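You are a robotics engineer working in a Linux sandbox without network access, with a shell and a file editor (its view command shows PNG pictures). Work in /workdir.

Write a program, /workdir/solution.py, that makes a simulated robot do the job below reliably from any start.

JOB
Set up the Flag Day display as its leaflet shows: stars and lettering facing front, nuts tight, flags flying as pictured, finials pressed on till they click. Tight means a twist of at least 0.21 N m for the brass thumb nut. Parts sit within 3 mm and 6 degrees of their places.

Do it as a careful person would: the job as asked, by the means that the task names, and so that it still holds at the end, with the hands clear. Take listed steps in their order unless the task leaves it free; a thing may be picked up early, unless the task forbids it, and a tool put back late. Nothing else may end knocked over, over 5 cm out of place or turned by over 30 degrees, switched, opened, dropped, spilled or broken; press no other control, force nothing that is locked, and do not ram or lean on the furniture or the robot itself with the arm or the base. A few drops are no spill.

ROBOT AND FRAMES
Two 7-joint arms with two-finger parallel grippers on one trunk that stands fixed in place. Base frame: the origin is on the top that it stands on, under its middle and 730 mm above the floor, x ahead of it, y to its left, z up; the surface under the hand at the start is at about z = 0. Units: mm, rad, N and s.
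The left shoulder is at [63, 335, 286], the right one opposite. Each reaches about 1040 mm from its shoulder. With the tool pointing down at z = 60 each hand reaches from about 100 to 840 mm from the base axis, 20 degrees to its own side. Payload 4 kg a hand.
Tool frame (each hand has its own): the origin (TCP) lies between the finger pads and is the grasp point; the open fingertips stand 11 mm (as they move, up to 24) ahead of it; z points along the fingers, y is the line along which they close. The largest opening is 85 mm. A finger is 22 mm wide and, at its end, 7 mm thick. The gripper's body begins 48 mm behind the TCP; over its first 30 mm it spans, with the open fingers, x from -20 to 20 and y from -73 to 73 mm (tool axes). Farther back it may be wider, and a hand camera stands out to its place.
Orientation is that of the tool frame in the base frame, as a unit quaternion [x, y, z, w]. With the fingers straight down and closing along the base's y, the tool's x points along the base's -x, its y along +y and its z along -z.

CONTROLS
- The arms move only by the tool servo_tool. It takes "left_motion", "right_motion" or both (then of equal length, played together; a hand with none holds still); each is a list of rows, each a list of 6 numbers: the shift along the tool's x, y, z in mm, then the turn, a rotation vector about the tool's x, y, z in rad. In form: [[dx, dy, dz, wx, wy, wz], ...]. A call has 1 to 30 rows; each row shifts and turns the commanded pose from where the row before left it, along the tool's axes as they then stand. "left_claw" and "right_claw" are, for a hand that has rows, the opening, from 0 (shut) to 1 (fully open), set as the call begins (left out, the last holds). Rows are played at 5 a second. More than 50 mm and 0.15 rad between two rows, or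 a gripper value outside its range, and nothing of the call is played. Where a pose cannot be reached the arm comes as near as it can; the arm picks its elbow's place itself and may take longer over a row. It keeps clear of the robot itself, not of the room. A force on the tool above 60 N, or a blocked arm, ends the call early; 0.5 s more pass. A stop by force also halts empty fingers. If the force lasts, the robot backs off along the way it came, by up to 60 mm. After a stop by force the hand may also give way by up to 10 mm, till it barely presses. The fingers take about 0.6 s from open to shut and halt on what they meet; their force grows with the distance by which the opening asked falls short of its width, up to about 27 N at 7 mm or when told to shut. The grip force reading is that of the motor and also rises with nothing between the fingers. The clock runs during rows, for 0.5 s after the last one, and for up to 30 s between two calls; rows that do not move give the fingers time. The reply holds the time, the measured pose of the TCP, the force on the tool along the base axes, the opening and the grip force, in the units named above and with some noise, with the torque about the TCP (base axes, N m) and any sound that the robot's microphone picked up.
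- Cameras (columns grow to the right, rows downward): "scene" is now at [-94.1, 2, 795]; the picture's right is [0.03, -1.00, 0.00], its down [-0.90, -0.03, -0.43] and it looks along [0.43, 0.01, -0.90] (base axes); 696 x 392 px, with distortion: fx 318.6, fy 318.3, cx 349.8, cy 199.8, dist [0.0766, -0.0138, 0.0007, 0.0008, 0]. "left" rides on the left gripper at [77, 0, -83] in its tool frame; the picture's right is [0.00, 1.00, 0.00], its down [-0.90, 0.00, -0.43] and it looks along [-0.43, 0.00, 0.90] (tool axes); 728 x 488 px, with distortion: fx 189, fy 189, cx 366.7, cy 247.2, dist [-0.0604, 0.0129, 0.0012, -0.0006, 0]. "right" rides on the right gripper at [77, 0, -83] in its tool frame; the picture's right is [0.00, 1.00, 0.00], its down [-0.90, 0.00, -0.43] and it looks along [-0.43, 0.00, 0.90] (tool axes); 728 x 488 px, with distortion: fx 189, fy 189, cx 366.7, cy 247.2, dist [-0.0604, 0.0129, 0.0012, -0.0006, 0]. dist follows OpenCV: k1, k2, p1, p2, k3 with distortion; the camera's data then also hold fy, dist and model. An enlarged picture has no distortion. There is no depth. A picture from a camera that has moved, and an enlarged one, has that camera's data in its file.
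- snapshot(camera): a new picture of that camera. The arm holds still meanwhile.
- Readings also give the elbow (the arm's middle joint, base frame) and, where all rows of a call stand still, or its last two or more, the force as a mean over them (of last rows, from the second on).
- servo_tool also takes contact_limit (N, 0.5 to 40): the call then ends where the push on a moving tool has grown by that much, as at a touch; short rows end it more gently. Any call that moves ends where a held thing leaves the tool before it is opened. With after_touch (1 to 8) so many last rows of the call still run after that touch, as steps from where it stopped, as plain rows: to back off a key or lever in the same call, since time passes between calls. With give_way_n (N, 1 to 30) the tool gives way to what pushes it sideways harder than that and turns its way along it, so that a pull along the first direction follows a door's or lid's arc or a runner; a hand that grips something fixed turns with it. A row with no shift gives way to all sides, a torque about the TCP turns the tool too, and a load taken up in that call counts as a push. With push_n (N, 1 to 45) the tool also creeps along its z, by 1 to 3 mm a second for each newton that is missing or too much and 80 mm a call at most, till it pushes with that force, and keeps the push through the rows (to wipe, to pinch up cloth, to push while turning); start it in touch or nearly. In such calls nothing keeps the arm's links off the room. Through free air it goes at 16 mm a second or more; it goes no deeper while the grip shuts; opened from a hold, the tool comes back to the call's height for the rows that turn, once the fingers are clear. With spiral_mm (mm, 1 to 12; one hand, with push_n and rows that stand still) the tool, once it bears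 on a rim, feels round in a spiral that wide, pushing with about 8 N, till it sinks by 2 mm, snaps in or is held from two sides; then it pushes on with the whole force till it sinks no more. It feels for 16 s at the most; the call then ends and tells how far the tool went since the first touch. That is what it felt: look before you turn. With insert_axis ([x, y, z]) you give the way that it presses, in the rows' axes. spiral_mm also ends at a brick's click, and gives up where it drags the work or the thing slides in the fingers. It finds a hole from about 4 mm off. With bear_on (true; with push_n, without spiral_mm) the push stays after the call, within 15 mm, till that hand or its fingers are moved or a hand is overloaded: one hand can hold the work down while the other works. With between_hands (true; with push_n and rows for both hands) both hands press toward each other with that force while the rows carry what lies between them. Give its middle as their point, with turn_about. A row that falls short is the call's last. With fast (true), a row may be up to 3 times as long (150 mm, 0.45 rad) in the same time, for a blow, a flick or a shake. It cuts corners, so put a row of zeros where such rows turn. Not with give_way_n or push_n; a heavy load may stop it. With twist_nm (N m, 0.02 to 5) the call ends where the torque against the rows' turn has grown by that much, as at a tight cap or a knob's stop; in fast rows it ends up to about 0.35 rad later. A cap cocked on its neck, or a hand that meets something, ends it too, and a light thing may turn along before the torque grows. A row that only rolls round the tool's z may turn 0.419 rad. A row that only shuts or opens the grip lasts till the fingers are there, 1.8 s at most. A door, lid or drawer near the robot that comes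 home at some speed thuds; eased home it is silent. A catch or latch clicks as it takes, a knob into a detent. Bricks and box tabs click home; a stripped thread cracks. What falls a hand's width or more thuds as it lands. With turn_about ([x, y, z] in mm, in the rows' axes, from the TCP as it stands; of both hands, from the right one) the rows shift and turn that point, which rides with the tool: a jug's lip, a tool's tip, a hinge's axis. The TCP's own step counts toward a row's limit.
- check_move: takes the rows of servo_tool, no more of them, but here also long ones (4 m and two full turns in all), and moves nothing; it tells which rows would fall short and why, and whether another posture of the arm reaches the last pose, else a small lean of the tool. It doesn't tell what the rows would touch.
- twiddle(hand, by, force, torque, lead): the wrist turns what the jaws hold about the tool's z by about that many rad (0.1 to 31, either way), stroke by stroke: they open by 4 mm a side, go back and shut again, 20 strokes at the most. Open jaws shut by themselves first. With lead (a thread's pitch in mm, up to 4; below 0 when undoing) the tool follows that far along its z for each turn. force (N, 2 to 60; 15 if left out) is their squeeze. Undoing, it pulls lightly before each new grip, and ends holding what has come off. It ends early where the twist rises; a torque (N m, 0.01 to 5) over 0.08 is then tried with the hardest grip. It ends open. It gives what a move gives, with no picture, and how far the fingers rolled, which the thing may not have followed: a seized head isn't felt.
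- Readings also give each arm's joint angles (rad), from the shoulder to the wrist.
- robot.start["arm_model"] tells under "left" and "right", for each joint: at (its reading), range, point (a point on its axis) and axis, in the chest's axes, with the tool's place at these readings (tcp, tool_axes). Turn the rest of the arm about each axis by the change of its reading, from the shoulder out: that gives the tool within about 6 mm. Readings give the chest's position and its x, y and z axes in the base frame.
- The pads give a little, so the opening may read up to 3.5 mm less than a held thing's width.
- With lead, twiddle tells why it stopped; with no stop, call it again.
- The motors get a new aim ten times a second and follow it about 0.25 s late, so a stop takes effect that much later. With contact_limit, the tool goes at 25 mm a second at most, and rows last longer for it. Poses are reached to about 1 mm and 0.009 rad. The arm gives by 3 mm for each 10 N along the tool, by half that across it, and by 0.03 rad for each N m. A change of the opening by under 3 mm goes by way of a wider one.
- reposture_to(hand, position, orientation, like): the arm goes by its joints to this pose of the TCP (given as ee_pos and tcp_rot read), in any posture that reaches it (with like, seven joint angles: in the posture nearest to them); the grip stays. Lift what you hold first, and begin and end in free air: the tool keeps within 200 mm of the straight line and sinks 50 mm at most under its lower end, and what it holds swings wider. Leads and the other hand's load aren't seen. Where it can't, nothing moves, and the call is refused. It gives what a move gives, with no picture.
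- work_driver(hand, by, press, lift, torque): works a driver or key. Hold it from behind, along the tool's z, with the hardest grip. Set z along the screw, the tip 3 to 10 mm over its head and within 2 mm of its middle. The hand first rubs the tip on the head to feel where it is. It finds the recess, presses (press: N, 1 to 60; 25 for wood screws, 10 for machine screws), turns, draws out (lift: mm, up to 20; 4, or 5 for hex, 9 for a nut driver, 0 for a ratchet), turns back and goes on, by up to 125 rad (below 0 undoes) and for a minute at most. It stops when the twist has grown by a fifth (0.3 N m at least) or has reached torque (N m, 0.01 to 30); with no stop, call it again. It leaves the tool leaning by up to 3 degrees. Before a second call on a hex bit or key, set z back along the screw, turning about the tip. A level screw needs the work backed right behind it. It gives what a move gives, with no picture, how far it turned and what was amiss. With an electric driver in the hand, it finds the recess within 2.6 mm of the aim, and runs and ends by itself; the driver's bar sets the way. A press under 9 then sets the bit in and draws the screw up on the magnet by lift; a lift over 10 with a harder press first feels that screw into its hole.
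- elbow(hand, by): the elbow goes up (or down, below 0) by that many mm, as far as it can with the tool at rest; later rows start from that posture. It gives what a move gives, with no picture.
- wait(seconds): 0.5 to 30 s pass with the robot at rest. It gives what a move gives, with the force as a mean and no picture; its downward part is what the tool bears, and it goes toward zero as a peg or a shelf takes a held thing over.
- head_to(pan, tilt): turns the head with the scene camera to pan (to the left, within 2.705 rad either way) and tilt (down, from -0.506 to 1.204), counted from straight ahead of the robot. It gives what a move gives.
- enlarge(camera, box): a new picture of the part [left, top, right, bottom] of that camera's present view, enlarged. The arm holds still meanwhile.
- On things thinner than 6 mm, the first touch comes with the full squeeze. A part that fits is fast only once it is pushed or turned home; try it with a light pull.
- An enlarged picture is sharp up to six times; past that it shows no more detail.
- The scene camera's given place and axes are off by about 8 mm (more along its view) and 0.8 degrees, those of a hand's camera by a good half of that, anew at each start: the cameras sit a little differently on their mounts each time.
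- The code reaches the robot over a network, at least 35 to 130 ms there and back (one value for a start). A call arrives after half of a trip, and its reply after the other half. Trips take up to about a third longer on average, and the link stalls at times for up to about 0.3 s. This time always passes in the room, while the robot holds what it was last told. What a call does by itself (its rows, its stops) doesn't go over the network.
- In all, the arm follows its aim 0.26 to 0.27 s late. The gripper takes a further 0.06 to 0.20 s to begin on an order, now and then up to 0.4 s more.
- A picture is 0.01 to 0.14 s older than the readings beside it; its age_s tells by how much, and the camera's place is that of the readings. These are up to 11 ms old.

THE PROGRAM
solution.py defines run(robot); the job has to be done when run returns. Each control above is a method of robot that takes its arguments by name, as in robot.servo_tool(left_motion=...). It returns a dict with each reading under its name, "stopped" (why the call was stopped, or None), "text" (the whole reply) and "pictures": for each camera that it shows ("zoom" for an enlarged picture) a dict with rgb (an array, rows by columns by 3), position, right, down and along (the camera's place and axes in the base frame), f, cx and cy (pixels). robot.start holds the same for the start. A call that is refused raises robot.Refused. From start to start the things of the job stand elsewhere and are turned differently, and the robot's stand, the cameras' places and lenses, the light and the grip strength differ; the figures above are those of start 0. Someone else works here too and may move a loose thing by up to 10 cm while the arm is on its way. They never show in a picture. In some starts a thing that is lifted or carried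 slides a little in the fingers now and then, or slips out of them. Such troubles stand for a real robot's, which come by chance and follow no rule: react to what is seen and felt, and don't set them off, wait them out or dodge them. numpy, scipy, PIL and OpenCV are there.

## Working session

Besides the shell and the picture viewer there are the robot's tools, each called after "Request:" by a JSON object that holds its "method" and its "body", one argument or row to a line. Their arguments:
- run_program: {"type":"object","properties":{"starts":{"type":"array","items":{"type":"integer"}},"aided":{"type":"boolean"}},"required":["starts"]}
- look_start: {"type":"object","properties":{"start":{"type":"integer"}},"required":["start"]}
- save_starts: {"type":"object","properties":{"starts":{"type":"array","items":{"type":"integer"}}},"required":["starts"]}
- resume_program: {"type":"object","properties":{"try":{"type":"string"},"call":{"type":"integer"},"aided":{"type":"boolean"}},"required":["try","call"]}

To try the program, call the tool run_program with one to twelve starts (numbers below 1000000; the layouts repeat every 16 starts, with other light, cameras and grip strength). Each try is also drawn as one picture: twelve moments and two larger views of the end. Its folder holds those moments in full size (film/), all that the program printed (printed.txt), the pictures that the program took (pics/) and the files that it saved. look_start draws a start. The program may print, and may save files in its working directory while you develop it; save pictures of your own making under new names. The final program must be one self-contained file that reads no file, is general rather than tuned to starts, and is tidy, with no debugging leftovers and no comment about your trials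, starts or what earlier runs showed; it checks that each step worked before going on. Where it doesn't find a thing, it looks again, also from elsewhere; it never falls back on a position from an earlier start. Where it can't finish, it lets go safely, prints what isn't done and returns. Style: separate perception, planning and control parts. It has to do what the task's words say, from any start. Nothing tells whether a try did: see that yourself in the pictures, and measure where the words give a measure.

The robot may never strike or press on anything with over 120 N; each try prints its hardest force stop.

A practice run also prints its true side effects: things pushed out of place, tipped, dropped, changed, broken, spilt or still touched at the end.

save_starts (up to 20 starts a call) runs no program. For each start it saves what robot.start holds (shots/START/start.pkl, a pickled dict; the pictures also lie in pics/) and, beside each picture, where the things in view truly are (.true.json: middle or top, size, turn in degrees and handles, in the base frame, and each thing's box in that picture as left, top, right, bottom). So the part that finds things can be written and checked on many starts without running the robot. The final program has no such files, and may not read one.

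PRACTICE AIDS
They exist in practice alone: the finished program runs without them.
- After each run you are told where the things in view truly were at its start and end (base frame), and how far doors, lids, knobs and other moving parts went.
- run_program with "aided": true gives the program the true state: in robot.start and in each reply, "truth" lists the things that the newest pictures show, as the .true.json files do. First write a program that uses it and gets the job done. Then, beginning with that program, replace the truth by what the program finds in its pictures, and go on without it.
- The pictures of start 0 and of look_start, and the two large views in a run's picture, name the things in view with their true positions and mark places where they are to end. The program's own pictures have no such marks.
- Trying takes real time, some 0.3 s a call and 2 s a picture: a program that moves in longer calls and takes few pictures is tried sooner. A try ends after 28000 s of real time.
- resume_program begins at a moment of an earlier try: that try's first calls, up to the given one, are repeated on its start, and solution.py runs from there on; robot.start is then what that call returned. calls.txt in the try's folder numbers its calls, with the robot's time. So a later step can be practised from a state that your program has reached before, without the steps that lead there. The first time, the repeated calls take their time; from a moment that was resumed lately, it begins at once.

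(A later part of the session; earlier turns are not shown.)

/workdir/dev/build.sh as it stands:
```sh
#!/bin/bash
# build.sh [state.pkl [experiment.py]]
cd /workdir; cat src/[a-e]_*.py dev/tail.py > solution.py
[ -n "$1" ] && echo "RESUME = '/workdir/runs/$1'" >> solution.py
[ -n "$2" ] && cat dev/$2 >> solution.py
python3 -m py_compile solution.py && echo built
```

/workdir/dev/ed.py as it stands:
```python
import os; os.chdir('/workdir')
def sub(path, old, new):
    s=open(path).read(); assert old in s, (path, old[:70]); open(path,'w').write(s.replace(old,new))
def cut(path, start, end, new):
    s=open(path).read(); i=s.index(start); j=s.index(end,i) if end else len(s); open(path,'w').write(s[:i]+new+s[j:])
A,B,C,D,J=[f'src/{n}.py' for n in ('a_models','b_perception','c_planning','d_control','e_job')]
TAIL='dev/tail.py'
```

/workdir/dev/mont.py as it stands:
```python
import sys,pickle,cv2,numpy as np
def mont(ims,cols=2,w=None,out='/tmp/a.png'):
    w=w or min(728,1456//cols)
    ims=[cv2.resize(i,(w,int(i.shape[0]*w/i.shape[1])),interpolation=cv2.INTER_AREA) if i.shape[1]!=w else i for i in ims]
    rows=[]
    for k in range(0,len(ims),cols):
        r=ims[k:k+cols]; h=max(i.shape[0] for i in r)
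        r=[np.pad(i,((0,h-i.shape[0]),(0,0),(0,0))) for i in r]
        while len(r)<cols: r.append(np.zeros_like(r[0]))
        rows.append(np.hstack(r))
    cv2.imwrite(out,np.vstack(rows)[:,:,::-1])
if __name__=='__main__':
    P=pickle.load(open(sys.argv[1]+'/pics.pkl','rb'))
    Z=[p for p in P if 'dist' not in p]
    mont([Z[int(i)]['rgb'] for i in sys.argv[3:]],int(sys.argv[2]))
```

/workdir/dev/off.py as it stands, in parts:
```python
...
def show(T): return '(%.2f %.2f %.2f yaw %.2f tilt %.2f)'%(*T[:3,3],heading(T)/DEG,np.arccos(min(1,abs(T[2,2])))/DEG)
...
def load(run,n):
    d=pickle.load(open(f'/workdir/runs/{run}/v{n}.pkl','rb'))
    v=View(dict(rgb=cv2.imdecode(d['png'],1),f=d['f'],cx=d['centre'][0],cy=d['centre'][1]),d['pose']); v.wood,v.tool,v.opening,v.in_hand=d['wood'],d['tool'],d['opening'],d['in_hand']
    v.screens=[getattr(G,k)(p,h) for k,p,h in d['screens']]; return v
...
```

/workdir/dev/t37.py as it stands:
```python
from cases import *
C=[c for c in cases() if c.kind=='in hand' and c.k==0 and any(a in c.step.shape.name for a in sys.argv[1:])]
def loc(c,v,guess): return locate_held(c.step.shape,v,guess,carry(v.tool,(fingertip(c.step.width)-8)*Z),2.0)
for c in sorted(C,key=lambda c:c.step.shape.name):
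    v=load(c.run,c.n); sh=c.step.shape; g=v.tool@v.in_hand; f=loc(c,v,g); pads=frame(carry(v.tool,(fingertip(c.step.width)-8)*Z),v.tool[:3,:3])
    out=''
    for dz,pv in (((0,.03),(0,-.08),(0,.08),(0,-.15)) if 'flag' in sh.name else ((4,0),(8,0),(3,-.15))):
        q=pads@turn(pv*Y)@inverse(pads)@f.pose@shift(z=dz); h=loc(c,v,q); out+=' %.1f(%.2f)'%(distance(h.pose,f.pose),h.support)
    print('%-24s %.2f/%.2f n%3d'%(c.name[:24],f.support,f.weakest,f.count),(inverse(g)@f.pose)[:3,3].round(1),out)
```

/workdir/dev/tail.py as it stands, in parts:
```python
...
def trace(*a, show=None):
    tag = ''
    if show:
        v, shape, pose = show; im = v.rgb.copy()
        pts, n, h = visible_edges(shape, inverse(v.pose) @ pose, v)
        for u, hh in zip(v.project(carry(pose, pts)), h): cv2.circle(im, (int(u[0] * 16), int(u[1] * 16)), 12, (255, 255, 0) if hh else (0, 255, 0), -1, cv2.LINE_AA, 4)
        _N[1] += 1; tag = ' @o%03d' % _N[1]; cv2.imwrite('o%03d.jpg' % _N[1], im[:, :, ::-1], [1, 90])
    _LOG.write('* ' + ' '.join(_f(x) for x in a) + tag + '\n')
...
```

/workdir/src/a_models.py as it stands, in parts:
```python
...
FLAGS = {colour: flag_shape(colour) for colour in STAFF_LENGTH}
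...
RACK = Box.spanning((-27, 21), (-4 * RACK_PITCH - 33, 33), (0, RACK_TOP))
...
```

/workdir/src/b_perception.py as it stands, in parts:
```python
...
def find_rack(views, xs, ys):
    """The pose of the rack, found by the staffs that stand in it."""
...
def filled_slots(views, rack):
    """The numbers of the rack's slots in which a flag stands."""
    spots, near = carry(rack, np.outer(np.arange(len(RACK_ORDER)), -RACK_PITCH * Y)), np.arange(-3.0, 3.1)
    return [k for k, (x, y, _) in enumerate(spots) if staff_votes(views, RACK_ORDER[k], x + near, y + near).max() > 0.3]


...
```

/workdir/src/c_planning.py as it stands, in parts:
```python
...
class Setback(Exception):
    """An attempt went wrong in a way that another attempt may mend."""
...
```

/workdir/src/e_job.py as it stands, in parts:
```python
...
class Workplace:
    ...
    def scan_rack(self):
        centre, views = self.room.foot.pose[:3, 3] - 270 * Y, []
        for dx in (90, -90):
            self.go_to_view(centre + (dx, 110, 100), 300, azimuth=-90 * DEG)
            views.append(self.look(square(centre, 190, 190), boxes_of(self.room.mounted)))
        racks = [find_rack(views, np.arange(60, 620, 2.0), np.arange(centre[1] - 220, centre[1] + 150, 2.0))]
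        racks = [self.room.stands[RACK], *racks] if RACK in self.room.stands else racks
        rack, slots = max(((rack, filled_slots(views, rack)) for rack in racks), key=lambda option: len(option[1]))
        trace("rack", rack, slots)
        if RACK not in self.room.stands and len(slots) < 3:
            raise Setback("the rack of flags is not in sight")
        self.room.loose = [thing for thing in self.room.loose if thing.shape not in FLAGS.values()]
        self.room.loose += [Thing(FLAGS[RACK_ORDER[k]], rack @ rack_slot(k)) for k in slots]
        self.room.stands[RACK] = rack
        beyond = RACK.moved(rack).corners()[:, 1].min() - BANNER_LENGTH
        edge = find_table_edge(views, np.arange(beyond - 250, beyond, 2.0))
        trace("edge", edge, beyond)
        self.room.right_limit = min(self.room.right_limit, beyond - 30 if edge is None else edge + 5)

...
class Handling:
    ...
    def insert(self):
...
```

```bash
cd /workdir/dev; cat > t43.py <<'EOF'
from off import *
import re
for d in sorted(glob.glob('/workdir/runs/03[24]_*')):
    run=d.split('/')[-1]; ns=[]; foot=None
    for l in open(d+'/log.txt'):
        if m:=re.match(r"(\d+) enlar",l): ns.append(int(m[1]))
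        if (m:=re.match(r'\* calibrated <(\S+) (\S+)',l)): foot=float(m[2])
        if l.startswith('* rack'):
            views=[load(run,n) for n in ns[-2:]]; t=time.time()
            rack=find_rack(views,np.arange(60,620,2.0),np.arange(foot-270-220,foot-270+150,2.0))
            print(run,ns[-1],show(rack),filled_slots(views,rack),'%.1fs'%(time.time()-t),l[7:].strip())
EOF
python3 t43.py; (python3 t37.py plinth arch > /tmp/r1.txt & python3 t37.py nut finial > /tmp/r2.txt; wait); cat /tmp/r1.txt | cut -c1-100; awk '{print}' /tmp/r2.txt | cut -c1-100 | head -70
```

```text
032_start10 26 (444.00 -296.54 0.00 yaw -88.00 tilt 0.00) [0, 1, 2, 3, 4] 1.6s <444.00 -296.54 0.00 | 0.00 0.00 -88.00> [1.0, 0.9700000286102295, 0.9700000286102295, 0.9800000190734863, 0.7799999713897705]
032_start12 26 (406.00 -218.25 0.00 yaw -90.00 tilt 0.00) [0, 1, 2, 3, 4] 1.5s <406.00 -218.25 0.00 | 0.00 0.00 -90.00> [0.9900000095367432, 0.8999999761581421, 0.9100000262260437, 0.9100000262260437, 0.6399999856948853]
032_start8 25 (402.00 -229.41 0.00 yaw -74.50 tilt 0.00) [0, 1, 2, 3, 4] 1.7s <402.00 -229.41 0.00 | 0.00 0.00 -74.50> [1.0, 0.8799999952316284, 0.8999999761581421, 0.8899999856948853, 0.4300000071525574]
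032_start9 27 (432.00 -312.03 0.00 yaw -93.50 tilt 0.00) [0, 1, 2, 3, 4] 1.7s <432.00 -312.03 0.00 | 0.00 0.00 -93.50> [1.0, 0.9900000095367432, 0.9700000286102295, 0.9900000095367432, 0.6899999976158142]
034_start13 26 (412.00 -576.14 0.00 yaw -120.00 tilt 0.00) [0, 1, 2, 3, 4] 1.6s <412.00 -576.14 0.00 | 0.00 0.00 -120.00> [0.8100000023841858, 0.9599999785423279, 0.9800000190734863, 1.0, 0.9900000095367432]
034_start14 26 (426.00 -387.79 0.00 yaw -110.50 tilt 0.00) [0, 1, 2, 3, 4] 1.6s <426.00 -387.79 0.00 | 0.00 0.00 -110.50> [1.0, 0.9900000095367432, 0.9800000190734863, 0.9900000095367432, 0.9100000262260437]
034_start14 265 (426.00 -389.79 0.00 yaw -111.00 tilt 0.00) [1, 2, 3, 4] 1.7s <426.00 -389.79 0.00 | 0.00 0.00 -111.00> [0.14000000059604645, 0.9900000095367432, 0.9800000190734863, 0.9900000095367432, 0.8999999761581421]
034_start14 347 (302.00 -419.79 0.00 yaw -72.50 tilt 0.00) [] 1.7s <302.00 -419.79 0.00 | 0.00 0.00 -72.50> [0.27000001072883606, 0.07999999821186066, 0.11999999731779099, 0.10000000149011612, 0.23999999463558197]
034_start14 351 (286.00 -457.79 0.00 yaw -82.50 tilt 0.00) [0] 1.6s <286.00 -457.79 0.00 | 0.00 0.00 -82.50> [0.3700000047683716, 0.03999999910593033, 0.1599999964237213, 0.11999999731779099, 0.11999999731779099]
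034_start2 25 (438.00 -293.55 0.00 yaw -89.00 tilt 0.00) [0, 1, 2, 3, 4] 1.7s <438.00 -293.55 0.00 | 0.00 0.00 -89.00> [1.0, 0.9200000166893005, 0.9200000166893005, 0.9800000190734863, 0.7900000214576721]
034_start7 26 (430.00 -599.47 0.00 yaw -81.50 tilt 0.00) [0, 1, 2, 3, 4] 1.7s <430.00 -599.47 0.00 | 0.00 0.00 -81.50> [1.0, 0.949999988079071, 0.9200000166893005, 0.9800000190734863, 0.9700000286102295]
30/1:67 arch             0.99/0.98 n149 [-0.2  0.2  0.1]  1.0(0.99) 1.1(0.99) 1.0(0.99)
30/2:56 arch             0.97/0.92 n171 [0.2 0.  0.1]  0.3(0.97) 0.3(0.98) 0.3(0.98)
30/4:66 arch             0.96/0.90 n144 [ 0.1 -0.1  0.1]  1.2(0.97) 1.3(0.97) 1.2(0.97)
30/5:84 arch             0.95/0.91 n162 [0.5 0.4 0. ]  0.2(0.95) 0.3(0.95) 0.2(0.95)
31/11:74 arch            0.93/0.82 n139 [-0.3 -0.1  0.1]  1.1(0.94) 1.2(0.94) 1.1(0.94)
31/15:66 arch            0.95/0.87 n147 [-0.3  0.3  0.1]  0.8(0.98) 0.8(0.98) 0.8(0.98)
31/35:74 arch            0.96/0.91 n172 [0.2 0.3 0. ]  0.1(0.96) 0.2(0.96) 0.1(0.96)
31/6:75 arch             0.98/0.95 n146 [-0.   0.   0.1]  0.7(0.98) 0.8(0.98) 0.7(0.98)
30/1:35 plinth           0.99/0.98 n170 [-0.2  0.   0. ]  4.0(0.96) 1.5(0.99) 3.0(0.98)
30/2:35 plinth           0.99/0.98 n218 [-0.4 -0.2 -0. ]  0.1(0.99) 0.0(0.99) 2.1(0.99)
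30/4:46 plinth           1.00/0.99 n236 [ 0.1  0.1 -0. ]  0.3(1.00) 0.7(1.00) 3.0(0.97)
30/5:46 plinth           0.99/0.99 n181 [ 0. -0.  0.]  0.9(0.99) 1.5(0.98) 3.1(0.98)
31/11:55 plinth          1.00/0.99 n228 [-0.3 -0.  -0. ]  0.2(0.99) 0.6(1.00) 3.0(0.96)
31/15:35 plinth          0.99/0.99 n171 [-0.2 -0.2 -5.1]  0.2(0.99) 0.5(0.98) 3.0(0.97)
31/35:38 plinth          0.98/0.95 n240 [-1.6  0.1 -3.5]  1.1(0.97) 0.4(0.97) 1.1(0.98)
31/6:40 plinth           1.00/0.99 n246 [ 0.5 -0.  -0. ]  0.1(1.00) 0.1(1.00) 0.1(1.00)
30/1:313 F left red flag 0.88/0.81 n135 [ 0.1  0.5 -0. ]  0.3(0.88) 0.4(0.89) 0.4(0.87)
30/1:331 F right red fla 0.91/0.87 n115 [0.2 0.4 0. ]  0.8(0.93) 0.0(0.93) 0.6(0.91)
30/1:349 F left blue fla 0.92/0.88 n129 [ 0.1  0.3 -0. ]  0.1(0.95) 0.8(0.95) 0.6(0.95)
30/1:368 F right blue fl 0.89/0.77 n110 [0.1 0.2 0. ]  0.4(0.89) 1.0(0.83) 0.2(0.90)
30/1:386 F white flag    0.86/0.81 n119 [ 0.3  0.4 -0. ]  0.5(0.89) 1.3(0.86) 3.4(0.89)
30/5:377 F right red fla 0.95/0.92 n142 [ 0.5  0.4 -0. ]  0.3(0.92) 0.2(0.93) 0.3(0.90)
30/5:396 F left blue fla 0.90/0.85 n136 [ 0.3  0.4 -0. ]  0.2(0.91) 0.2(0.91) 0.2(0.90)
30/5:414 F right blue fl 0.86/0.75 n120 [ 0.2  0.5 -0. ]  0.8(0.86) 0.1(0.86) 0.4(0.86)
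30/5:432 F white flag    0.88/0.00 n134 [ 0.3  0.5 -0. ]  0.4(0.87) 0.3(0.89) 0.3(0.86)
31/11:340 F right red fl 0.89/0.85 n120 [-0.4 -0.2 -0.1]  6.2(0.90) 0.6(0.88) 0.4(0.89)
31/11:400 F right red fl 0.89/0.86 n125 [-0.4 -0.4 -0.1]  6.7(0.94) 1.4(0.87) 1.2(0.89)
31/11:497 F right red fl 0.91/0.81 n134 [-0.4 -0.2  0. ]  0.4(0.93) 0.9(0.93) 5.3(0.90)
31/11:534 F right red fl 0.89/0.67 n124 [-0.3 -0.2 -0. ]  0.8(0.90) 0.2(0.91) 0.3(0.87)
31/11:659 F right red fl 0.80/0.74 n111 [-0.2 -0.3 -0. ]  0.2(0.83) 0.5(0.79) 3.8(0.81)
30/1:86 left nut         0.93/0.86 n149 [0.2 0.3 0. ]  5.0(0.98) 1.6(0.95) 1.1(0.95)
30/1:137 right nut       0.93/0.86 n146 [0.9 0.3 0. ]  5.0(0.95) 1.6(0.94) 1.2(0.93)
30/2:78 left nut         0.98/0.94 n168 [0.2 0.1 0. ]  0.5(0.98) 0.8(0.98) 0.1(0.99)
30/2:129 right nut       0.94/0.88 n165 [-0.4  0.   0. ]  0.9(0.94) 1.1(0.95) 0.8(0.94)
30/4:85 left nut         0.97/0.88 n154 [0.4 0.3 0. ]  1.2(0.99) 1.5(0.99) 0.2(0.90)
30/4:135 right nut       0.99/0.98 n138 [0.6 0.3 0. ]  0.5(0.98) 1.0(0.99) 0.2(0.99)
30/5:104 left nut        0.99/0.91 n142 [1.  0.4 0. ]  0.6(0.99) 1.0(0.99) 0.5(0.99)
30/5:155 right nut       0.92/0.69 n153 [0.5 0.4 0. ]  1.0(0.95) 1.3(0.96) 0.4(0.89)
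30/5:199 right nut       0.97/0.95 n141 [ 0.2  0.6 -0. ]  0.1(0.97) 0.5(0.98) 0.5(0.95)
31/11:94 left nut        0.96/0.89 n155 [0.5 0.2 0. ]  1.0(0.97) 1.2(0.97) 0.8(0.97)
31/11:149 right nut      0.98/0.96 n123 [-0.1  0.2  0. ]  0.4(0.98) 0.8(0.98) 0.1(0.97)
31/15:86 left nut        0.86/0.67 n158 [0.8 0.2 0. ]  1.0(0.89) 1.2(0.91) 0.9(0.90)
31/15:141 right nut      0.88/0.62 n137 [-0.4  0.2  0. ]  0.8(0.90) 1.0(0.94) 0.6(0.89)
31/35:93 left nut        0.89/0.65 n133 [1.4 0.5 0. ]  0.8(0.89) 0.6(0.79) 0.5(0.90)
31/35:147 right nut      0.95/0.90 n169 [0.2 0.6 0. ]  0.6(0.94) 0.9(0.94) 0.5(0.95)
31/6:95 left nut         0.86/0.70 n139 [ 0.2 -0.  -0. ]  0.3(0.86) 0.7(0.87) 0.1(0.86)
31/6:149 right nut       0.88/0.74 n138 [ 2.3 -0.1 -1.7]  4.7(0.93) 0.6(0.91) 0.6(0.85)
```

```bash
cd /workdir/dev; cat > /tmp/e1.py <<'EOF'
import sys; sys.path.insert(0,'/workdir/dev')
from ed import *
cut(J,'        racks = [find_rack(','        self.room.loose = [thing for thing in self.room.loose if thing.shape not in FLAGS','''        rack = find_rack(views, np.arange(60, 620, 2.0), np.arange(centre[1] - 220, centre[1] + 150, 2.0))
        if len(filled_slots(views, rack)) < 3:      # too few staffs to tell where the rack stands
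            rack = self.room.stands.get(RACK)
        if rack is None:
            raise Setback("the rack of flags is not in sight")
        slots = filled_slots(views, rack)
        trace("rack", rack, slots)
''')
EOF
python3 /tmp/e1.py && ./build.sh
```

```text
built
```

Request:
{"method": "run_program", "body": {
  "starts": [101,102,103,104,105,106,107,108,109,110,111,112]
}}

```text
start 101: the program ran to its end; ended at 842 s after 357 calls; force stops 0; side effects: none; picture: runs/035_start101/film.png
truly, at the start (base frame, mm): cast iron foot middle [354.0, -58.0, 27.0], turned -99.0 degrees; red plinth middle [314.0, 149.0, 6.0], turned -2.0 degrees; starred arch middle [371.0, 261.0, 32.0], turned -19.0 degrees; red-staffed tin flag middle [261.0, -322.0, 84.0], turned -92.0 degrees; blue-staffed tin flag middle [373.0, -326.0, 91.0], turned -92.0 degrees; white-staffed tin flag middle [485.0, -329.0, 99.0], turned -92.0 degrees; blue-staffed tin flag middle [429.0, -327.0, 91.0], turned -92.0 degrees; red-staffed tin flag middle [317.0, -324.0, 84.0], turned -92.0 degrees; flag day plaque middle [482.0, -24.0, 26.0], turned -71.0 degrees; gilt finial middle [160.0, -27.0, 17.0], turned -171.0 degrees; gilt finial middle [195.0, 27.0, 17.0], turned 168.0 degrees; gilt finial middle [207.0, -30.0, 17.0], turned -178.0 degrees; gilt finial middle [192.0, -90.0, 17.0], turned -164.0 degrees; gilt finial middle [326.0, -221.0, 17.0], turned 180.0 degrees; brass thumb nut middle [475.0, 108.0, 7.0], turned -176.0 degrees; brass thumb nut middle [468.0, -156.0, 7.0], turned 35.0 degrees
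truly, at the end (base frame, mm): cast iron foot middle [353.0, -58.0, 27.0], turned -100.0 degrees; red plinth middle [365.0, -60.0, 24.0], turned 80.0 degrees; starred arch middle [365.0, -60.0, 62.0], turned -100.0 degrees; red-staffed tin flag middle [261.0, -322.0, 84.0], turned -92.0 degrees; blue-staffed tin flag middle [373.0, -326.0, 91.0], turned -92.0 degrees; white-staffed tin flag middle [485.0, -329.0, 99.0], turned -92.0 degrees; blue-staffed tin flag middle [429.0, -327.0, 91.0], turned -92.0 degrees; red-staffed tin flag middle [317.0, -324.0, 84.0], turned -92.0 degrees; flag day plaque middle [457.0, 44.0, 34.0], turned -68.0 degrees; gilt finial middle [160.0, -27.0, 17.0], turned -171.0 degrees; gilt finial middle [195.0, 27.0, 17.0], turned 168.0 degrees; gilt finial middle [207.0, -30.0, 17.0], turned -178.0 degrees; gilt finial middle [192.0, -90.0, 17.0], turned -164.0 degrees; gilt finial middle [326.0, -221.0, 17.0], turned 180.0 degrees; brass thumb nut middle [349.0, -157.0, 51.0], turned 107.0 degrees; brass thumb nut middle [382.0, 37.0, 51.0], turned 23.0 degrees
Stopped, because the part for the plaque is not where it was. Not done: plaque, white flag, right blue flag, left blue flag, right red flag, left red flag, finial of the left red flag, finial of the right red flag, finial of the left blue flag, finial of the right blue flag, finial of the white flag.

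start 102: the program ran to its end; ended at 1385 s after 588 calls; force stops 0; side effects: none; picture: runs/035_start102/film.png
truly, at the start (base frame, mm): cast iron foot middle [244.0, 21.0, 27.0], turned -87.0 degrees; red plinth middle [278.0, 251.0, 6.0], turned 9.0 degrees; starred arch middle [323.0, 366.0, 32.0], turned -176.0 degrees; red-staffed tin flag middle [146.0, -273.0, 84.0], turned -77.0 degrees; blue-staffed tin flag middle [255.0, -247.0, 91.0], turned -77.0 degrees; white-staffed tin flag middle [365.0, -222.0, 99.0], turned -77.0 degrees; blue-staffed tin flag middle [310.0, -234.0, 91.0], turned -77.0 degrees; red-staffed tin flag middle [201.0, -260.0, 84.0], turned -77.0 degrees; flag day plaque middle [410.0, 62.0, 26.0], turned -95.0 degrees; gilt finial middle [115.0, 218.0, 17.0], turned -176.0 degrees; gilt finial middle [71.0, 38.0, 17.0], turned 95.0 degrees; gilt finial middle [145.0, 53.0, 17.0], turned -178.0 degrees; gilt finial middle [143.0, 7.0, 17.0], turned 89.0 degrees; gilt finial middle [150.0, -74.0, 17.0], turned -179.0 degrees; brass thumb nut middle [377.0, 156.0, 7.0], turned 169.0 degrees; brass thumb nut middle [351.0, 40.0, 7.0], turned -176.0 degrees
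truly, at the end (base frame, mm): cast iron foot middle [244.0, 21.0, 27.0], turned -87.0 degrees; red plinth middle [256.0, 22.0, 24.0], turned 93.0 degrees; starred arch middle [256.0, 22.0, 62.0], turned -87.0 degrees; red-staffed tin flag middle [236.0, 124.0, 80.0], turned 93.0 degrees; blue-staffed tin flag middle [261.0, -57.0, 122.0], turned -87.0 degrees; white-staffed tin flag middle [275.0, -16.0, 153.0], turned -85.0 degrees; blue-staffed tin flag middle [252.0, 101.0, 122.0], turned 94.0 degrees; red-staffed tin flag middle [247.0, -82.0, 80.0], turned -86.0 degrees; flag day plaque middle [204.0, 19.0, 27.0], turned -87.0 degrees; gilt finial middle [249.0, -114.0, 164.0], turned 28.0 degrees; gilt finial middle [253.0, 103.0, 219.0], turned -45.0 degrees; gilt finial middle [273.0, 18.0, 250.0], turned 171.0 degrees; gilt finial middle [235.0, 157.0, 164.0], turned 130.0 degrees; gilt finial middle [263.0, -59.0, 219.0], turned -105.0 degrees; brass thumb nut middle [251.0, 119.0, 51.0], turned 130.0 degrees; brass thumb nut middle [261.0, -77.0, 51.0], turned 131.0 degrees

start 103: the program ran to its end; ended at 1646 s after 694 calls; force stops 0; side effects: none; picture: runs/035_start103/film.png
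truly, at the start (base frame, mm): cast iron foot middle [343.0, -369.0, 27.0], turned -100.0 degrees; red plinth middle [327.0, -101.0, 6.0], turned -2.0 degrees; starred arch middle [186.0, 33.0, 32.0], turned 12.0 degrees; red-staffed tin flag middle [215.0, -668.0, 84.0], turned -82.0 degrees; blue-staffed tin flag middle [325.0, -652.0, 91.0], turned -82.0 degrees; white-staffed tin flag middle [436.0, -636.0, 99.0], turned -82.0 degrees; blue-staffed tin flag middle [381.0, -644.0, 91.0], turned -82.0 degrees; red-staffed tin flag middle [270.0, -660.0, 84.0], turned -82.0 degrees; flag day plaque middle [473.0, -314.0, 26.0], turned -94.0 degrees; gilt finial middle [287.0, -208.0, 17.0], turned -154.0 degrees; gilt finial middle [350.0, -166.0, 17.0], turned -172.0 degrees; gilt finial middle [238.0, -348.0, 17.0], turned -162.0 degrees; gilt finial middle [197.0, -385.0, 17.0], turned -9.0 degrees; gilt finial middle [243.0, -482.0, 17.0], turned 168.0 degrees; brass thumb nut middle [480.0, -196.0, 7.0], turned -58.0 degrees; brass thumb nut middle [458.0, -469.0, 7.0], turned -178.0 degrees
truly, at the end (base frame, mm): cast iron foot middle [343.0, -369.0, 27.0], turned -100.0 degrees; red plinth middle [355.0, -371.0, 24.0], turned 80.0 degrees; starred arch middle [355.0, -371.0, 62.0], turned -100.0 degrees; red-staffed tin flag middle [324.0, -470.0, 80.0], turned -97.0 degrees; blue-staffed tin flag middle [339.0, -449.0, 122.0], turned -102.0 degrees; white-staffed tin flag middle [366.0, -412.0, 153.0], turned -97.0 degrees; blue-staffed tin flag middle [373.0, -293.0, 122.0], turned 75.0 degrees; red-staffed tin flag middle [357.0, -267.0, 81.0], turned 81.0 degrees; flag day plaque middle [304.0, -362.0, 27.0], turned -99.0 degrees; gilt finial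 middle [371.0, -379.0, 250.0], turned -59.0 degrees; gilt finial middle [337.0, -450.0, 219.0], turned 148.0 degrees; gilt finial middle [238.0, -348.0, 17.0], turned -162.0 degrees; gilt finial middle [197.0, -385.0, 17.0], turned -9.0 degrees; gilt finial middle [316.0, -502.0, 164.0], turned 107.0 degrees; brass thumb nut middle [339.0, -467.0, 51.0], turned 180.0 degrees; brass thumb nut middle [371.0, -274.0, 51.0], turned -178.0 degrees
Stopped, because the foot is not clear in the pictures. Not done: finial of the left red flag, finial of the left blue flag.

start 104: the program ran to its end; ended at 751 s after 354 calls; force stops 0; side effects: none; picture: runs/035_start104/film.png
truly, at the start (base frame, mm): cast iron foot middle [338.0, -44.0, 27.0], turned -92.0 degrees; red plinth middle [247.0, 170.0, 6.0], turned 178.0 degrees; starred arch middle [563.0, 229.0, 32.0], turned -151.0 degrees; red-staffed tin flag middle [197.0, -326.0, 84.0], turned -74.0 degrees; blue-staffed tin flag middle [304.0, -296.0, 91.0], turned -74.0 degrees; white-staffed tin flag middle [412.0, -265.0, 99.0], turned -74.0 degrees; blue-staffed tin flag middle [358.0, -280.0, 91.0], turned -74.0 degrees; red-staffed tin flag middle [251.0, -311.0, 84.0], turned -74.0 degrees; flag day plaque middle [463.0, -27.0, 26.0], turned -66.0 degrees; gilt finial middle [181.0, -6.0, 17.0], turned 161.0 degrees; gilt finial middle [203.0, 37.0, 17.0], turned -173.0 degrees; gilt finial middle [246.0, 35.0, 17.0], turned 164.0 degrees; gilt finial middle [204.0, -76.0, 17.0], turned 12.0 degrees; gilt finial middle [250.0, -157.0, 17.0], turned 155.0 degrees; brass thumb nut middle [449.0, 109.0, 7.0], turned -173.0 degrees; brass thumb nut middle [489.0, -136.0,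 7.0], turned 165.0 degrees
truly, at the end (base frame, mm): cast iron foot middle [337.0, -44.0, 27.0], turned -92.0 degrees; red plinth middle [350.0, -45.0, 24.0], turned -92.0 degrees; starred arch middle [350.0, -45.0, 62.0], turned -92.0 degrees; red-staffed tin flag middle [197.0, -326.0, 84.0], turned -74.0 degrees; blue-staffed tin flag middle [304.0, -296.0, 91.0], turned -74.0 degrees; white-staffed tin flag middle [399.0, -318.0, 24.0], turned -42.0 degrees; blue-staffed tin flag middle [358.0, -280.0, 91.0], turned -74.0 degrees; red-staffed tin flag middle [251.0, -311.0, 84.0], turned -74.0 degrees; flag day plaque middle [298.0, -42.0, 27.0], turned -92.0 degrees; gilt finial middle [181.0, -6.0, 17.0], turned 161.0 degrees; gilt finial middle [203.0, 37.0, 17.0], turned -173.0 degrees; gilt finial middle [246.0, 35.0, 17.0], turned 164.0 degrees; gilt finial middle [204.0, -76.0, 17.0], turned 12.0 degrees; gilt finial middle [250.0, -157.0, 17.0], turned 155.0 degrees; brass thumb nut middle [346.0, -142.0, 51.0], turned 126.0 degrees; brass thumb nut middle [353.0, 54.0, 51.0], turned 123.0 degrees
Stopped, because no part for the white flag is to be found. Not done: white flag, right blue flag, left blue flag, right red flag, left red flag, finial of the left red flag, finial of the right red flag, finial of the left blue flag, finial of the right blue flag, finial of the white flag.

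start 105: the program ran to its end; ended at 1775 s after 781 calls; force stops 0; side effects: none; picture: runs/035_start105/film.png
truly, at the start (base frame, mm): cast iron foot middle [365.0, -32.0, 27.0], turned -91.0 degrees; red plinth middle [257.0, 160.0, 6.0], turned -9.0 degrees; starred arch middle [257.0, 299.0, 32.0], turned -19.0 degrees; red-staffed tin flag middle [207.0, -334.0, 84.0], turned -94.0 degrees; blue-staffed tin flag middle [319.0, -343.0, 91.0], turned -94.0 degrees; white-staffed tin flag middle [430.0, -351.0, 99.0], turned -94.0 degrees; blue-staffed tin flag middle [375.0, -346.0, 91.0], turned -94.0 degrees; red-staffed tin flag middle [263.0, -338.0, 84.0], turned -94.0 degrees; flag day plaque middle [473.0, -25.0, 26.0], turned -85.0 degrees; gilt finial middle [255.0, 75.0, 17.0], turned 143.0 degrees; gilt finial middle [277.0, 21.0, 17.0], turned -149.0 degrees; gilt finial middle [196.0, -2.0, 17.0], turned 173.0 degrees; gilt finial middle [232.0, 3.0, 17.0], turned -144.0 degrees; gilt finial middle [276.0, -165.0, 17.0], turned -118.0 degrees; brass thumb nut middle [427.0, 152.0, 7.0], turned 165.0 degrees; brass thumb nut middle [361.0, -219.0, 7.0], turned 169.0 degrees
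truly, at the end (base frame, mm): cast iron foot middle [365.0, -32.0, 27.0], turned -91.0 degrees; red plinth middle [377.0, -31.0, 24.0], turned 89.0 degrees; starred arch middle [376.0, -33.0, 62.0], turned -92.0 degrees; red-staffed tin flag middle [360.0, 70.0, 80.0], turned 95.0 degrees; blue-staffed tin flag middle [384.0, 46.0, 122.0], turned 81.0 degrees; white-staffed tin flag middle [396.0, -73.0, 153.0], turned -86.0 degrees; blue-staffed tin flag middle [376.0, -112.0, 122.0], turned -89.0 degrees; red-staffed tin flag middle [359.0, -135.0, 80.0], turned -92.0 degrees; flag day plaque middle [325.0, -31.0, 27.0], turned -91.0 degrees; gilt finial middle [358.0, -168.0, 164.0], turned 56.0 degrees; gilt finial middle [397.0, -39.0, 250.0], turned 139.0 degrees; gilt finial middle [512.0, -56.0, 8.0], turned 61.0 degrees; gilt finial middle [376.0, -114.0, 219.0], turned 157.0 degrees; gilt finial middle [362.0, 103.0, 164.0], turned 3.0 degrees; brass thumb nut middle [379.0, 66.0, 51.0], turned 117.0 degrees; brass thumb nut middle [375.0, -130.0, 51.0], turned 118.0 degrees
Stopped, because the finial of the left blue flag does not click. Not done: finial of the left blue flag.

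start 106: the program ran to its end; ended at 1615 s after 711 calls; force stops 0; side effects: none; picture: runs/035_start106/film.png
truly, at the start (base frame, mm): cast iron foot middle [357.0, -26.0, 27.0], turned -89.0 degrees; red plinth middle [355.0, 161.0, 6.0], turned 1.0 degrees; starred arch middle [292.0, 276.0, 32.0], turned -157.0 degrees; red-staffed tin flag middle [223.0, -342.0, 84.0], turned -88.0 degrees; blue-staffed tin flag middle [335.0, -337.0, 91.0], turned -88.0 degrees; white-staffed tin flag middle [447.0, -333.0, 99.0], turned -88.0 degrees; blue-staffed tin flag middle [391.0, -335.0, 91.0], turned -88.0 degrees; red-staffed tin flag middle [279.0, -340.0, 84.0], turned -88.0 degrees; flag day plaque middle [458.0, -35.0, 26.0], turned -79.0 degrees; gilt finial middle [151.0, -41.0, 17.0], turned -47.0 degrees; gilt finial middle [221.0, 42.0, 17.0], turned 157.0 degrees; gilt finial middle [215.0, -5.0, 17.0], turned 125.0 degrees; gilt finial middle [226.0, -48.0, 17.0], turned -159.0 degrees; gilt finial middle [245.0, -173.0, 17.0], turned 116.0 degrees; brass thumb nut middle [463.0, 63.0, 7.0], turned 180.0 degrees; brass thumb nut middle [450.0, -182.0, 7.0], turned -168.0 degrees
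truly, at the end (base frame, mm): cast iron foot middle [356.0, -26.0, 27.0], turned -89.0 degrees; red plinth middle [368.0, -26.0, 24.0], turned 91.0 degrees; starred arch middle [369.0, -26.0, 62.0], turned -89.0 degrees; red-staffed tin flag middle [351.0, 77.0, 80.0], turned 93.0 degrees; blue-staffed tin flag middle [371.0, -105.0, 122.0], turned -89.0 degrees; white-staffed tin flag middle [387.0, -65.0, 153.0], turned -88.0 degrees; blue-staffed tin flag middle [367.0, 53.0, 122.0], turned 93.0 degrees; red-staffed tin flag middle [355.0, -129.0, 80.0], turned -88.0 degrees; flag day plaque middle [317.0, -26.0, 27.0], turned -89.0 degrees; gilt finial middle [368.0, 56.0, 219.0], turned -112.0 degrees; gilt finial middle [355.0, -162.0, 164.0], turned 103.0 degrees; gilt finial middle [374.0, -107.0, 219.0], turned 60.0 degrees; gilt finial middle [388.0, -31.0, 250.0], turned 155.0 degrees; gilt finial middle [351.0, 109.0, 164.0], turned -112.0 degrees; brass thumb nut middle [370.0, -124.0, 51.0], turned 118.0 degrees; brass thumb nut middle [367.0, 72.0, 51.0], turned -180.0 degrees

start 107: the program ran to its end; ended at 1281 s after 544 calls; force stops 0; side effects: none; picture: runs/035_start107/film.png
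truly, at the start (base frame, mm): cast iron foot middle [317.0, -55.0, 27.0], turned 91.0 degrees; red plinth middle [303.0, 174.0, 6.0], turned -27.0 degrees; starred arch middle [605.0, 203.0, 32.0], turned -154.0 degrees; red-staffed tin flag middle [227.0, -404.0, 84.0], turned -66.0 degrees; blue-staffed tin flag middle [330.0, -359.0, 91.0], turned -66.0 degrees; white-staffed tin flag middle [432.0, -313.0, 99.0], turned -66.0 degrees; blue-staffed tin flag middle [381.0, -336.0, 91.0], turned -66.0 degrees; red-staffed tin flag middle [279.0, -381.0, 84.0], turned -66.0 degrees; flag day plaque middle [469.0, -25.0, 26.0], turned -90.0 degrees; gilt finial middle [188.0, -62.0, 17.0], turned -94.0 degrees; gilt finial middle [202.0, 59.0, 17.0], turned 175.0 degrees; gilt finial middle [224.0, 4.0, 17.0], turned -173.0 degrees; gilt finial middle [230.0, -79.0, 17.0], turned -166.0 degrees; gilt finial middle [248.0, -206.0, 17.0], turned -84.0 degrees; brass thumb nut middle [416.0, 33.0, 7.0], turned 178.0 degrees; brass thumb nut middle [474.0, -137.0, 7.0], turned -162.0 degrees
truly, at the end (base frame, mm): cast iron foot middle [317.0, -55.0, 27.0], turned 91.0 degrees; red plinth middle [305.0, -55.0, 24.0], turned -89.0 degrees; starred arch middle [306.0, -56.0, 62.0], turned 91.0 degrees; red-staffed tin flag middle [323.0, -158.0, 81.0], turned -89.0 degrees; blue-staffed tin flag middle [303.0, 24.0, 122.0], turned 93.0 degrees; white-staffed tin flag middle [290.0, -17.0, 153.0], turned 93.0 degrees; blue-staffed tin flag middle [305.0, -135.0, 122.0], turned -92.0 degrees; red-staffed tin flag middle [318.0, 47.0, 80.0], turned 89.0 degrees; flag day plaque middle [357.0, -54.0, 27.0], turned 91.0 degrees; gilt finial middle [291.0, -51.0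, 250.0], turned -77.0 degrees; gilt finial middle [306.0, -138.0, 219.0], turned 67.0 degrees; gilt finial middle [305.0, 26.0, 219.0], turned -48.0 degrees; gilt finial middle [314.0, 80.0, 164.0], turned -36.0 degrees; gilt finial middle [345.0, -132.0, 26.0], turned 0.0 degrees; brass thumb nut middle [307.0, -153.0, 51.0], turned 126.0 degrees; brass thumb nut middle [303.0, 43.0, 51.0], turned 155.0 degrees
Stopped, because no part for the finial of the left red flag is to be found. Not done: finial of the left red flag.

start 108: the program ran to its end; ended at 1430 s after 655 calls; force stops 0; side effects: none; picture: runs/035_start108/film.png
truly, at the start (base frame, mm): cast iron foot middle [366.0, -33.0, 27.0], turned -86.0 degrees; red plinth middle [327.0, 166.0, 6.0], turned -171.0 degrees; starred arch middle [292.0, 258.0, 32.0], turned 0.0 degrees; red-staffed tin flag middle [182.0, -255.0, 84.0], turned -90.0 degrees; blue-staffed tin flag middle [294.0, -256.0, 91.0], turned -90.0 degrees; white-staffed tin flag middle [406.0, -257.0, 99.0], turned -90.0 degrees; blue-staffed tin flag middle [350.0, -257.0, 91.0], turned -90.0 degrees; red-staffed tin flag middle [238.0, -256.0, 84.0], turned -90.0 degrees; flag day plaque middle [471.0, -44.0, 26.0], turned -82.0 degrees; gilt finial middle [145.0, -48.0, 17.0], turned -53.0 degrees; gilt finial middle [250.0, 87.0, 17.0], turned -148.0 degrees; gilt finial middle [244.0, 40.0, 17.0], turned -30.0 degrees; gilt finial middle [196.0, -2.0, 17.0], turned -165.0 degrees; gilt finial middle [219.0, -137.0, 17.0], turned 153.0 degrees; brass thumb nut middle [482.0, 71.0, 7.0], turned -171.0 degrees; brass thumb nut middle [486.0, -146.0, 7.0], turned -175.0 degrees
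truly, at the end (base frame, mm): cast iron foot middle [366.0, -32.0, 27.0], turned -86.0 degrees; red plinth middle [378.0, -31.0, 24.0], turned -86.0 degrees; starred arch middle [377.0, -31.0, 62.0], turned -86.0 degrees; red-staffed tin flag middle [355.0, 70.0, 80.0], turned 93.0 degrees; blue-staffed tin flag middle [372.0, 48.0, 123.0], turned 96.0 degrees; white-staffed tin flag middle [397.0, -69.0, 153.0], turned -85.0 degrees; blue-staffed tin flag middle [386.0, -110.0, 122.0], turned -84.0 degrees; red-staffed tin flag middle [369.0, -135.0, 80.0], turned -86.0 degrees; flag day plaque middle [326.0, -35.0, 27.0], turned -86.0 degrees; gilt finial middle [375.0, 51.0, 219.0], turned 177.0 degrees; gilt finial middle [371.0, -168.0, 164.0], turned 150.0 degrees; gilt finial middle [397.0, -35.0, 250.0], turned -56.0 degrees; gilt finial middle [387.0, -112.0, 219.0], turned 143.0 degrees; gilt finial middle [351.0, 103.0, 164.0], turned -82.0 degrees; brass thumb nut middle [385.0, -129.0, 51.0], turned 135.0 degrees; brass thumb nut middle [371.0, 66.0, 51.0], turned 168.0 degrees

start 109: the program ran to its end; ended at 1290 s after 519 calls; force stops 0; side effects: none; picture: runs/035_start109/film.png
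truly, at the start (base frame, mm): cast iron foot middle [344.0, -234.0, 27.0], turned -100.0 degrees; red plinth middle [264.0, -21.0, 6.0], turned 3.0 degrees; starred arch middle [228.0, 77.0, 32.0], turned 170.0 degrees; red-staffed tin flag middle [200.0, -496.0, 84.0], turned -120.0 degrees; blue-staffed tin flag middle [297.0, -553.0, 91.0], turned -120.0 degrees; white-staffed tin flag middle [393.0, -610.0, 99.0], turned -120.0 degrees; blue-staffed tin flag middle [345.0, -581.0, 91.0], turned -120.0 degrees; red-staffed tin flag middle [248.0, -524.0, 84.0], turned -120.0 degrees; flag day plaque middle [484.0, -242.0, 26.0], turned -101.0 degrees; gilt finial middle [170.0, -231.0, 17.0], turned 147.0 degrees; gilt finial middle [191.0, -189.0, 17.0], turned 96.0 degrees; gilt finial middle [218.0, -241.0, 17.0], turned -159.0 degrees; gilt finial middle [226.0, -284.0, 17.0], turned -140.0 degrees; gilt finial middle [195.0, -373.0, 17.0], turned 147.0 degrees; brass thumb nut middle [472.0, -116.0, 7.0], turned 161.0 degrees; brass thumb nut middle [493.0, -341.0, 7.0], turned -152.0 degrees
truly, at the end (base frame, mm): cast iron foot middle [344.0, -234.0, 27.0], turned -100.0 degrees; red plinth middle [356.0, -237.0, 24.0], turned 80.0 degrees; starred arch middle [356.0, -235.0, 62.0], turned -100.0 degrees; red-staffed tin flag middle [360.0, -132.0, 80.0], turned 78.0 degrees; blue-staffed tin flag middle [367.0, -157.0, 122.0], turned 81.0 degrees; white-staffed tin flag middle [364.0, -277.0, 153.0], turned -100.0 degrees; blue-staffed tin flag middle [342.0, -314.0, 122.0], turned -101.0 degrees; red-staffed tin flag middle [323.0, -334.0, 80.0], turned -96.0 degrees; flag day plaque middle [305.0, -227.0, 27.0], turned -100.0 degrees; gilt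 finial middle [366.0, -154.0, 219.0], turned -39.0 degrees; gilt finial middle [314.0, -366.0, 164.0], turned 33.0 degrees; gilt finial middle [342.0, -316.0, 219.0], turned -33.0 degrees; gilt finial middle [365.0, -99.0, 164.0], turned -67.0 degrees; gilt finial middle [370.0, -243.0, 250.0], turned -134.0 degrees; brass thumb nut middle [373.0, -140.0, 51.0], turned 120.0 degrees; brass thumb nut middle [338.0, -333.0, 51.0], turned -152.0 degrees

start 110: the program ran to its end; ended at 986 s after 390 calls; force stops 0; side effects: none; picture: runs/035_start110/film.png
truly, at the start (base frame, mm): cast iron foot middle [289.0, -72.0, 27.0], turned -91.0 degrees; red plinth middle [275.0, 137.0, 6.0], turned -7.0 degrees; starred arch middle [216.0, 245.0, 32.0], turned 7.0 degrees; red-staffed tin flag middle [204.0, -345.0, 84.0], turned -110.0 degrees; blue-staffed tin flag middle [309.0, -384.0, 91.0], turned -110.0 degrees; white-staffed tin flag middle [414.0, -423.0, 99.0], turned -110.0 degrees; blue-staffed tin flag middle [362.0, -403.0, 91.0], turned -110.0 degrees; red-staffed tin flag middle [257.0, -364.0, 84.0], turned -110.0 degrees; flag day plaque middle [423.0, -96.0, 26.0], turned -81.0 degrees; gilt finial middle [108.0, -24.0, 17.0], turned -176.0 degrees; gilt finial middle [187.0, 4.0, 17.0], turned 180.0 degrees; gilt finial middle [169.0, -57.0, 17.0], turned -28.0 degrees; gilt finial middle [193.0, -132.0, 17.0], turned -160.0 degrees; gilt finial middle [191.0, -243.0, 17.0], turned -167.0 degrees; brass thumb nut middle [430.0, 47.0, 7.0], turned 172.0 degrees; brass thumb nut middle [344.0, -238.0, 7.0], turned -166.0 degrees
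truly, at the end (base frame, mm): cast iron foot middle [289.0, -72.0, 27.0], turned -91.0 degrees; red plinth middle [301.0, -73.0, 24.0], turned 89.0 degrees; starred arch middle [301.0, -72.0, 62.0], turned -90.0 degrees; red-staffed tin flag middle [285.0, 31.0, 81.0], turned 98.0 degrees; blue-staffed tin flag middle [305.0, 7.0, 122.0], turned 85.0 degrees; white-staffed tin flag middle [315.0, -112.0, 153.0], turned -91.0 degrees; blue-staffed tin flag middle [304.0, -152.0, 122.0], turned -87.0 degrees; red-staffed tin flag middle [286.0, -175.0, 81.0], turned -92.0 degrees; flag day plaque middle [248.0, -71.0, 27.0], turned -90.0 degrees; gilt finial middle [108.0, -24.0, 17.0], turned -176.0 degrees; gilt finial middle [187.0, 4.0, 17.0], turned 180.0 degrees; gilt finial middle [169.0, -57.0, 17.0], turned -28.0 degrees; gilt finial middle [193.0, -132.0, 17.0], turned -160.0 degrees; gilt finial middle [191.0, -243.0, 17.0], turned -167.0 degrees; brass thumb nut middle [302.0, 26.0, 51.0], turned 154.0 degrees; brass thumb nut middle [300.0, -170.0, 51.0], turned 116.0 degrees
Stopped, because the part for the finial of the left red flag is not where it was. Not done: finial of the left red flag, finial of the right red flag, finial of the left blue flag, finial of the right blue flag, finial of the white flag.

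start 111: the program ran to its end; ended at 672 s after 279 calls; force stops 0; side effects: none; picture: runs/035_start111/film.png
truly, at the start (base frame, mm): cast iron foot middle [298.0, -33.0, 27.0], turned -88.0 degrees; red plinth middle [272.0, 214.0, 6.0], turned 15.0 degrees; starred arch middle [237.0, 375.0, 32.0], turned -158.0 degrees; red-staffed tin flag middle [235.0, -332.0, 84.0], turned -69.0 degrees; blue-staffed tin flag middle [340.0, -293.0, 91.0], turned -69.0 degrees; white-staffed tin flag middle [445.0, -253.0, 99.0], turned -69.0 degrees; blue-staffed tin flag middle [392.0, -273.0, 91.0], turned -69.0 degrees; red-staffed tin flag middle [288.0, -312.0, 84.0], turned -69.0 degrees; flag day plaque middle [418.0, 18.0, 26.0], turned -96.0 degrees; gilt finial middle [235.0, 123.0, 17.0], turned -173.0 degrees; gilt finial middle [150.0, 107.0, 17.0], turned -165.0 degrees; gilt finial middle [147.0, -41.0, 17.0], turned -178.0 degrees; gilt finial middle [210.0, -15.0, 17.0], turned -112.0 degrees; gilt finial middle [138.0, 16.0, 17.0], turned 105.0 degrees; brass thumb nut middle [429.0, 138.0, 7.0], turned -168.0 degrees; brass thumb nut middle [428.0, -86.0, 7.0], turned -177.0 degrees
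truly, at the end (base frame, mm): cast iron foot middle [298.0, -33.0, 27.0], turned -88.0 degrees; red plinth middle [310.0, -33.0, 24.0], turned 92.0 degrees; starred arch middle [311.0, -32.0, 62.0], turned -88.0 degrees; red-staffed tin flag middle [235.0, -332.0, 84.0], turned -69.0 degrees; blue-staffed tin flag middle [340.0, -293.0, 91.0], turned -69.0 degrees; white-staffed tin flag middle [445.0, -253.0, 99.0], turned -69.0 degrees; blue-staffed tin flag middle [392.0, -273.0, 91.0], turned -69.0 degrees; red-staffed tin flag middle [288.0, -312.0, 84.0], turned -69.0 degrees; flag day plaque middle [259.0, -34.0, 27.0], turned -88.0 degrees; gilt finial middle [235.0, 123.0, 17.0], turned -173.0 degrees; gilt finial middle [150.0, 107.0, 17.0], turned -165.0 degrees; gilt finial middle [147.0, -41.0, 17.0], turned -178.0 degrees; gilt finial middle [210.0, -15.0, 17.0], turned -112.0 degrees; gilt finial middle [138.0, 16.0, 17.0], turned 105.0 degrees; brass thumb nut middle [307.0, 66.0, 51.0], turned 133.0 degrees; brass thumb nut middle [313.0, -130.0, 51.0], turned 132.0 degrees
Stopped, because the part for the plaque cannot be got at. Not done: plaque, white flag, right blue flag, left blue flag, right red flag, left red flag, finial of the left red flag, finial of the right red flag, finial of the left blue flag, finial of the right blue flag, finial of the white flag.

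start 112: the program ran to its end; ended at 1565 s after 691 calls; force stops 0; side effects: none; picture: runs/035_start112/film.png
truly, at the start (base frame, mm): cast iron foot middle [348.0, -68.0, 27.0], turned -102.0 degrees; red plinth middle [265.0, 151.0, 6.0], turned -8.0 degrees; starred arch middle [235.0, 265.0, 32.0], turned 169.0 degrees; red-staffed tin flag middle [224.0, -399.0, 84.0], turned -66.0 degrees; blue-staffed tin flag middle [326.0, -353.0, 91.0], turned -66.0 degrees; white-staffed tin flag middle [428.0, -307.0, 99.0], turned -66.0 degrees; blue-staffed tin flag middle [377.0, -330.0, 91.0], turned -66.0 degrees; red-staffed tin flag middle [275.0, -376.0, 84.0], turned -66.0 degrees; flag day plaque middle [482.0, -39.0, 26.0], turned -79.0 degrees; gilt finial middle [220.0, 73.0, 17.0], turned -150.0 degrees; gilt finial middle [184.0, -49.0, 17.0], turned 157.0 degrees; gilt finial middle [206.0, 6.0, 17.0], turned 161.0 degrees; gilt finial middle [202.0, -91.0, 17.0], turned 179.0 degrees; gilt finial middle [230.0, -45.0, 17.0], turned -150.0 degrees; brass thumb nut middle [490.0, 75.0, 7.0], turned -176.0 degrees; brass thumb nut middle [487.0, -169.0, 7.0], turned -169.0 degrees
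truly, at the end (base frame, mm): cast iron foot middle [348.0, -69.0, 27.0], turned -103.0 degrees; red plinth middle [359.0, -70.0, 24.0], turned 77.0 degrees; starred arch middle [359.0, -71.0, 62.0], turned -103.0 degrees; red-staffed tin flag middle [365.0, 33.0, 81.0], turned 80.0 degrees; blue-staffed tin flag middle [376.0, 6.0, 122.0], turned 78.0 degrees; white-staffed tin flag middle [367.0, -113.0, 153.0], turned -103.0 degrees; blue-staffed tin flag middle [343.0, -149.0, 122.0], turned -102.0 degrees; red-staffed tin flag middle [322.0, -169.0, 80.0], turned -102.0 degrees; flag day plaque middle [308.0, -59.0, 27.0], turned -103.0 degrees; gilt finial middle [344.0, -152.0, 219.0], turned 124.0 degrees; gilt finial middle [377.0, 8.0, 219.0], turned 37.0 degrees; gilt finial middle [376.0, -81.0, 250.0], turned 133.0 degrees; gilt finial middle [373.0, 65.0, 164.0], turned -81.0 degrees; gilt finial middle [315.0, -201.0, 164.0], turned 77.0 degrees; brass thumb nut middle [338.0, -167.0, 51.0], turned 105.0 degrees; brass thumb nut middle [381.0, 25.0, 51.0], turned -44.0 degrees
```

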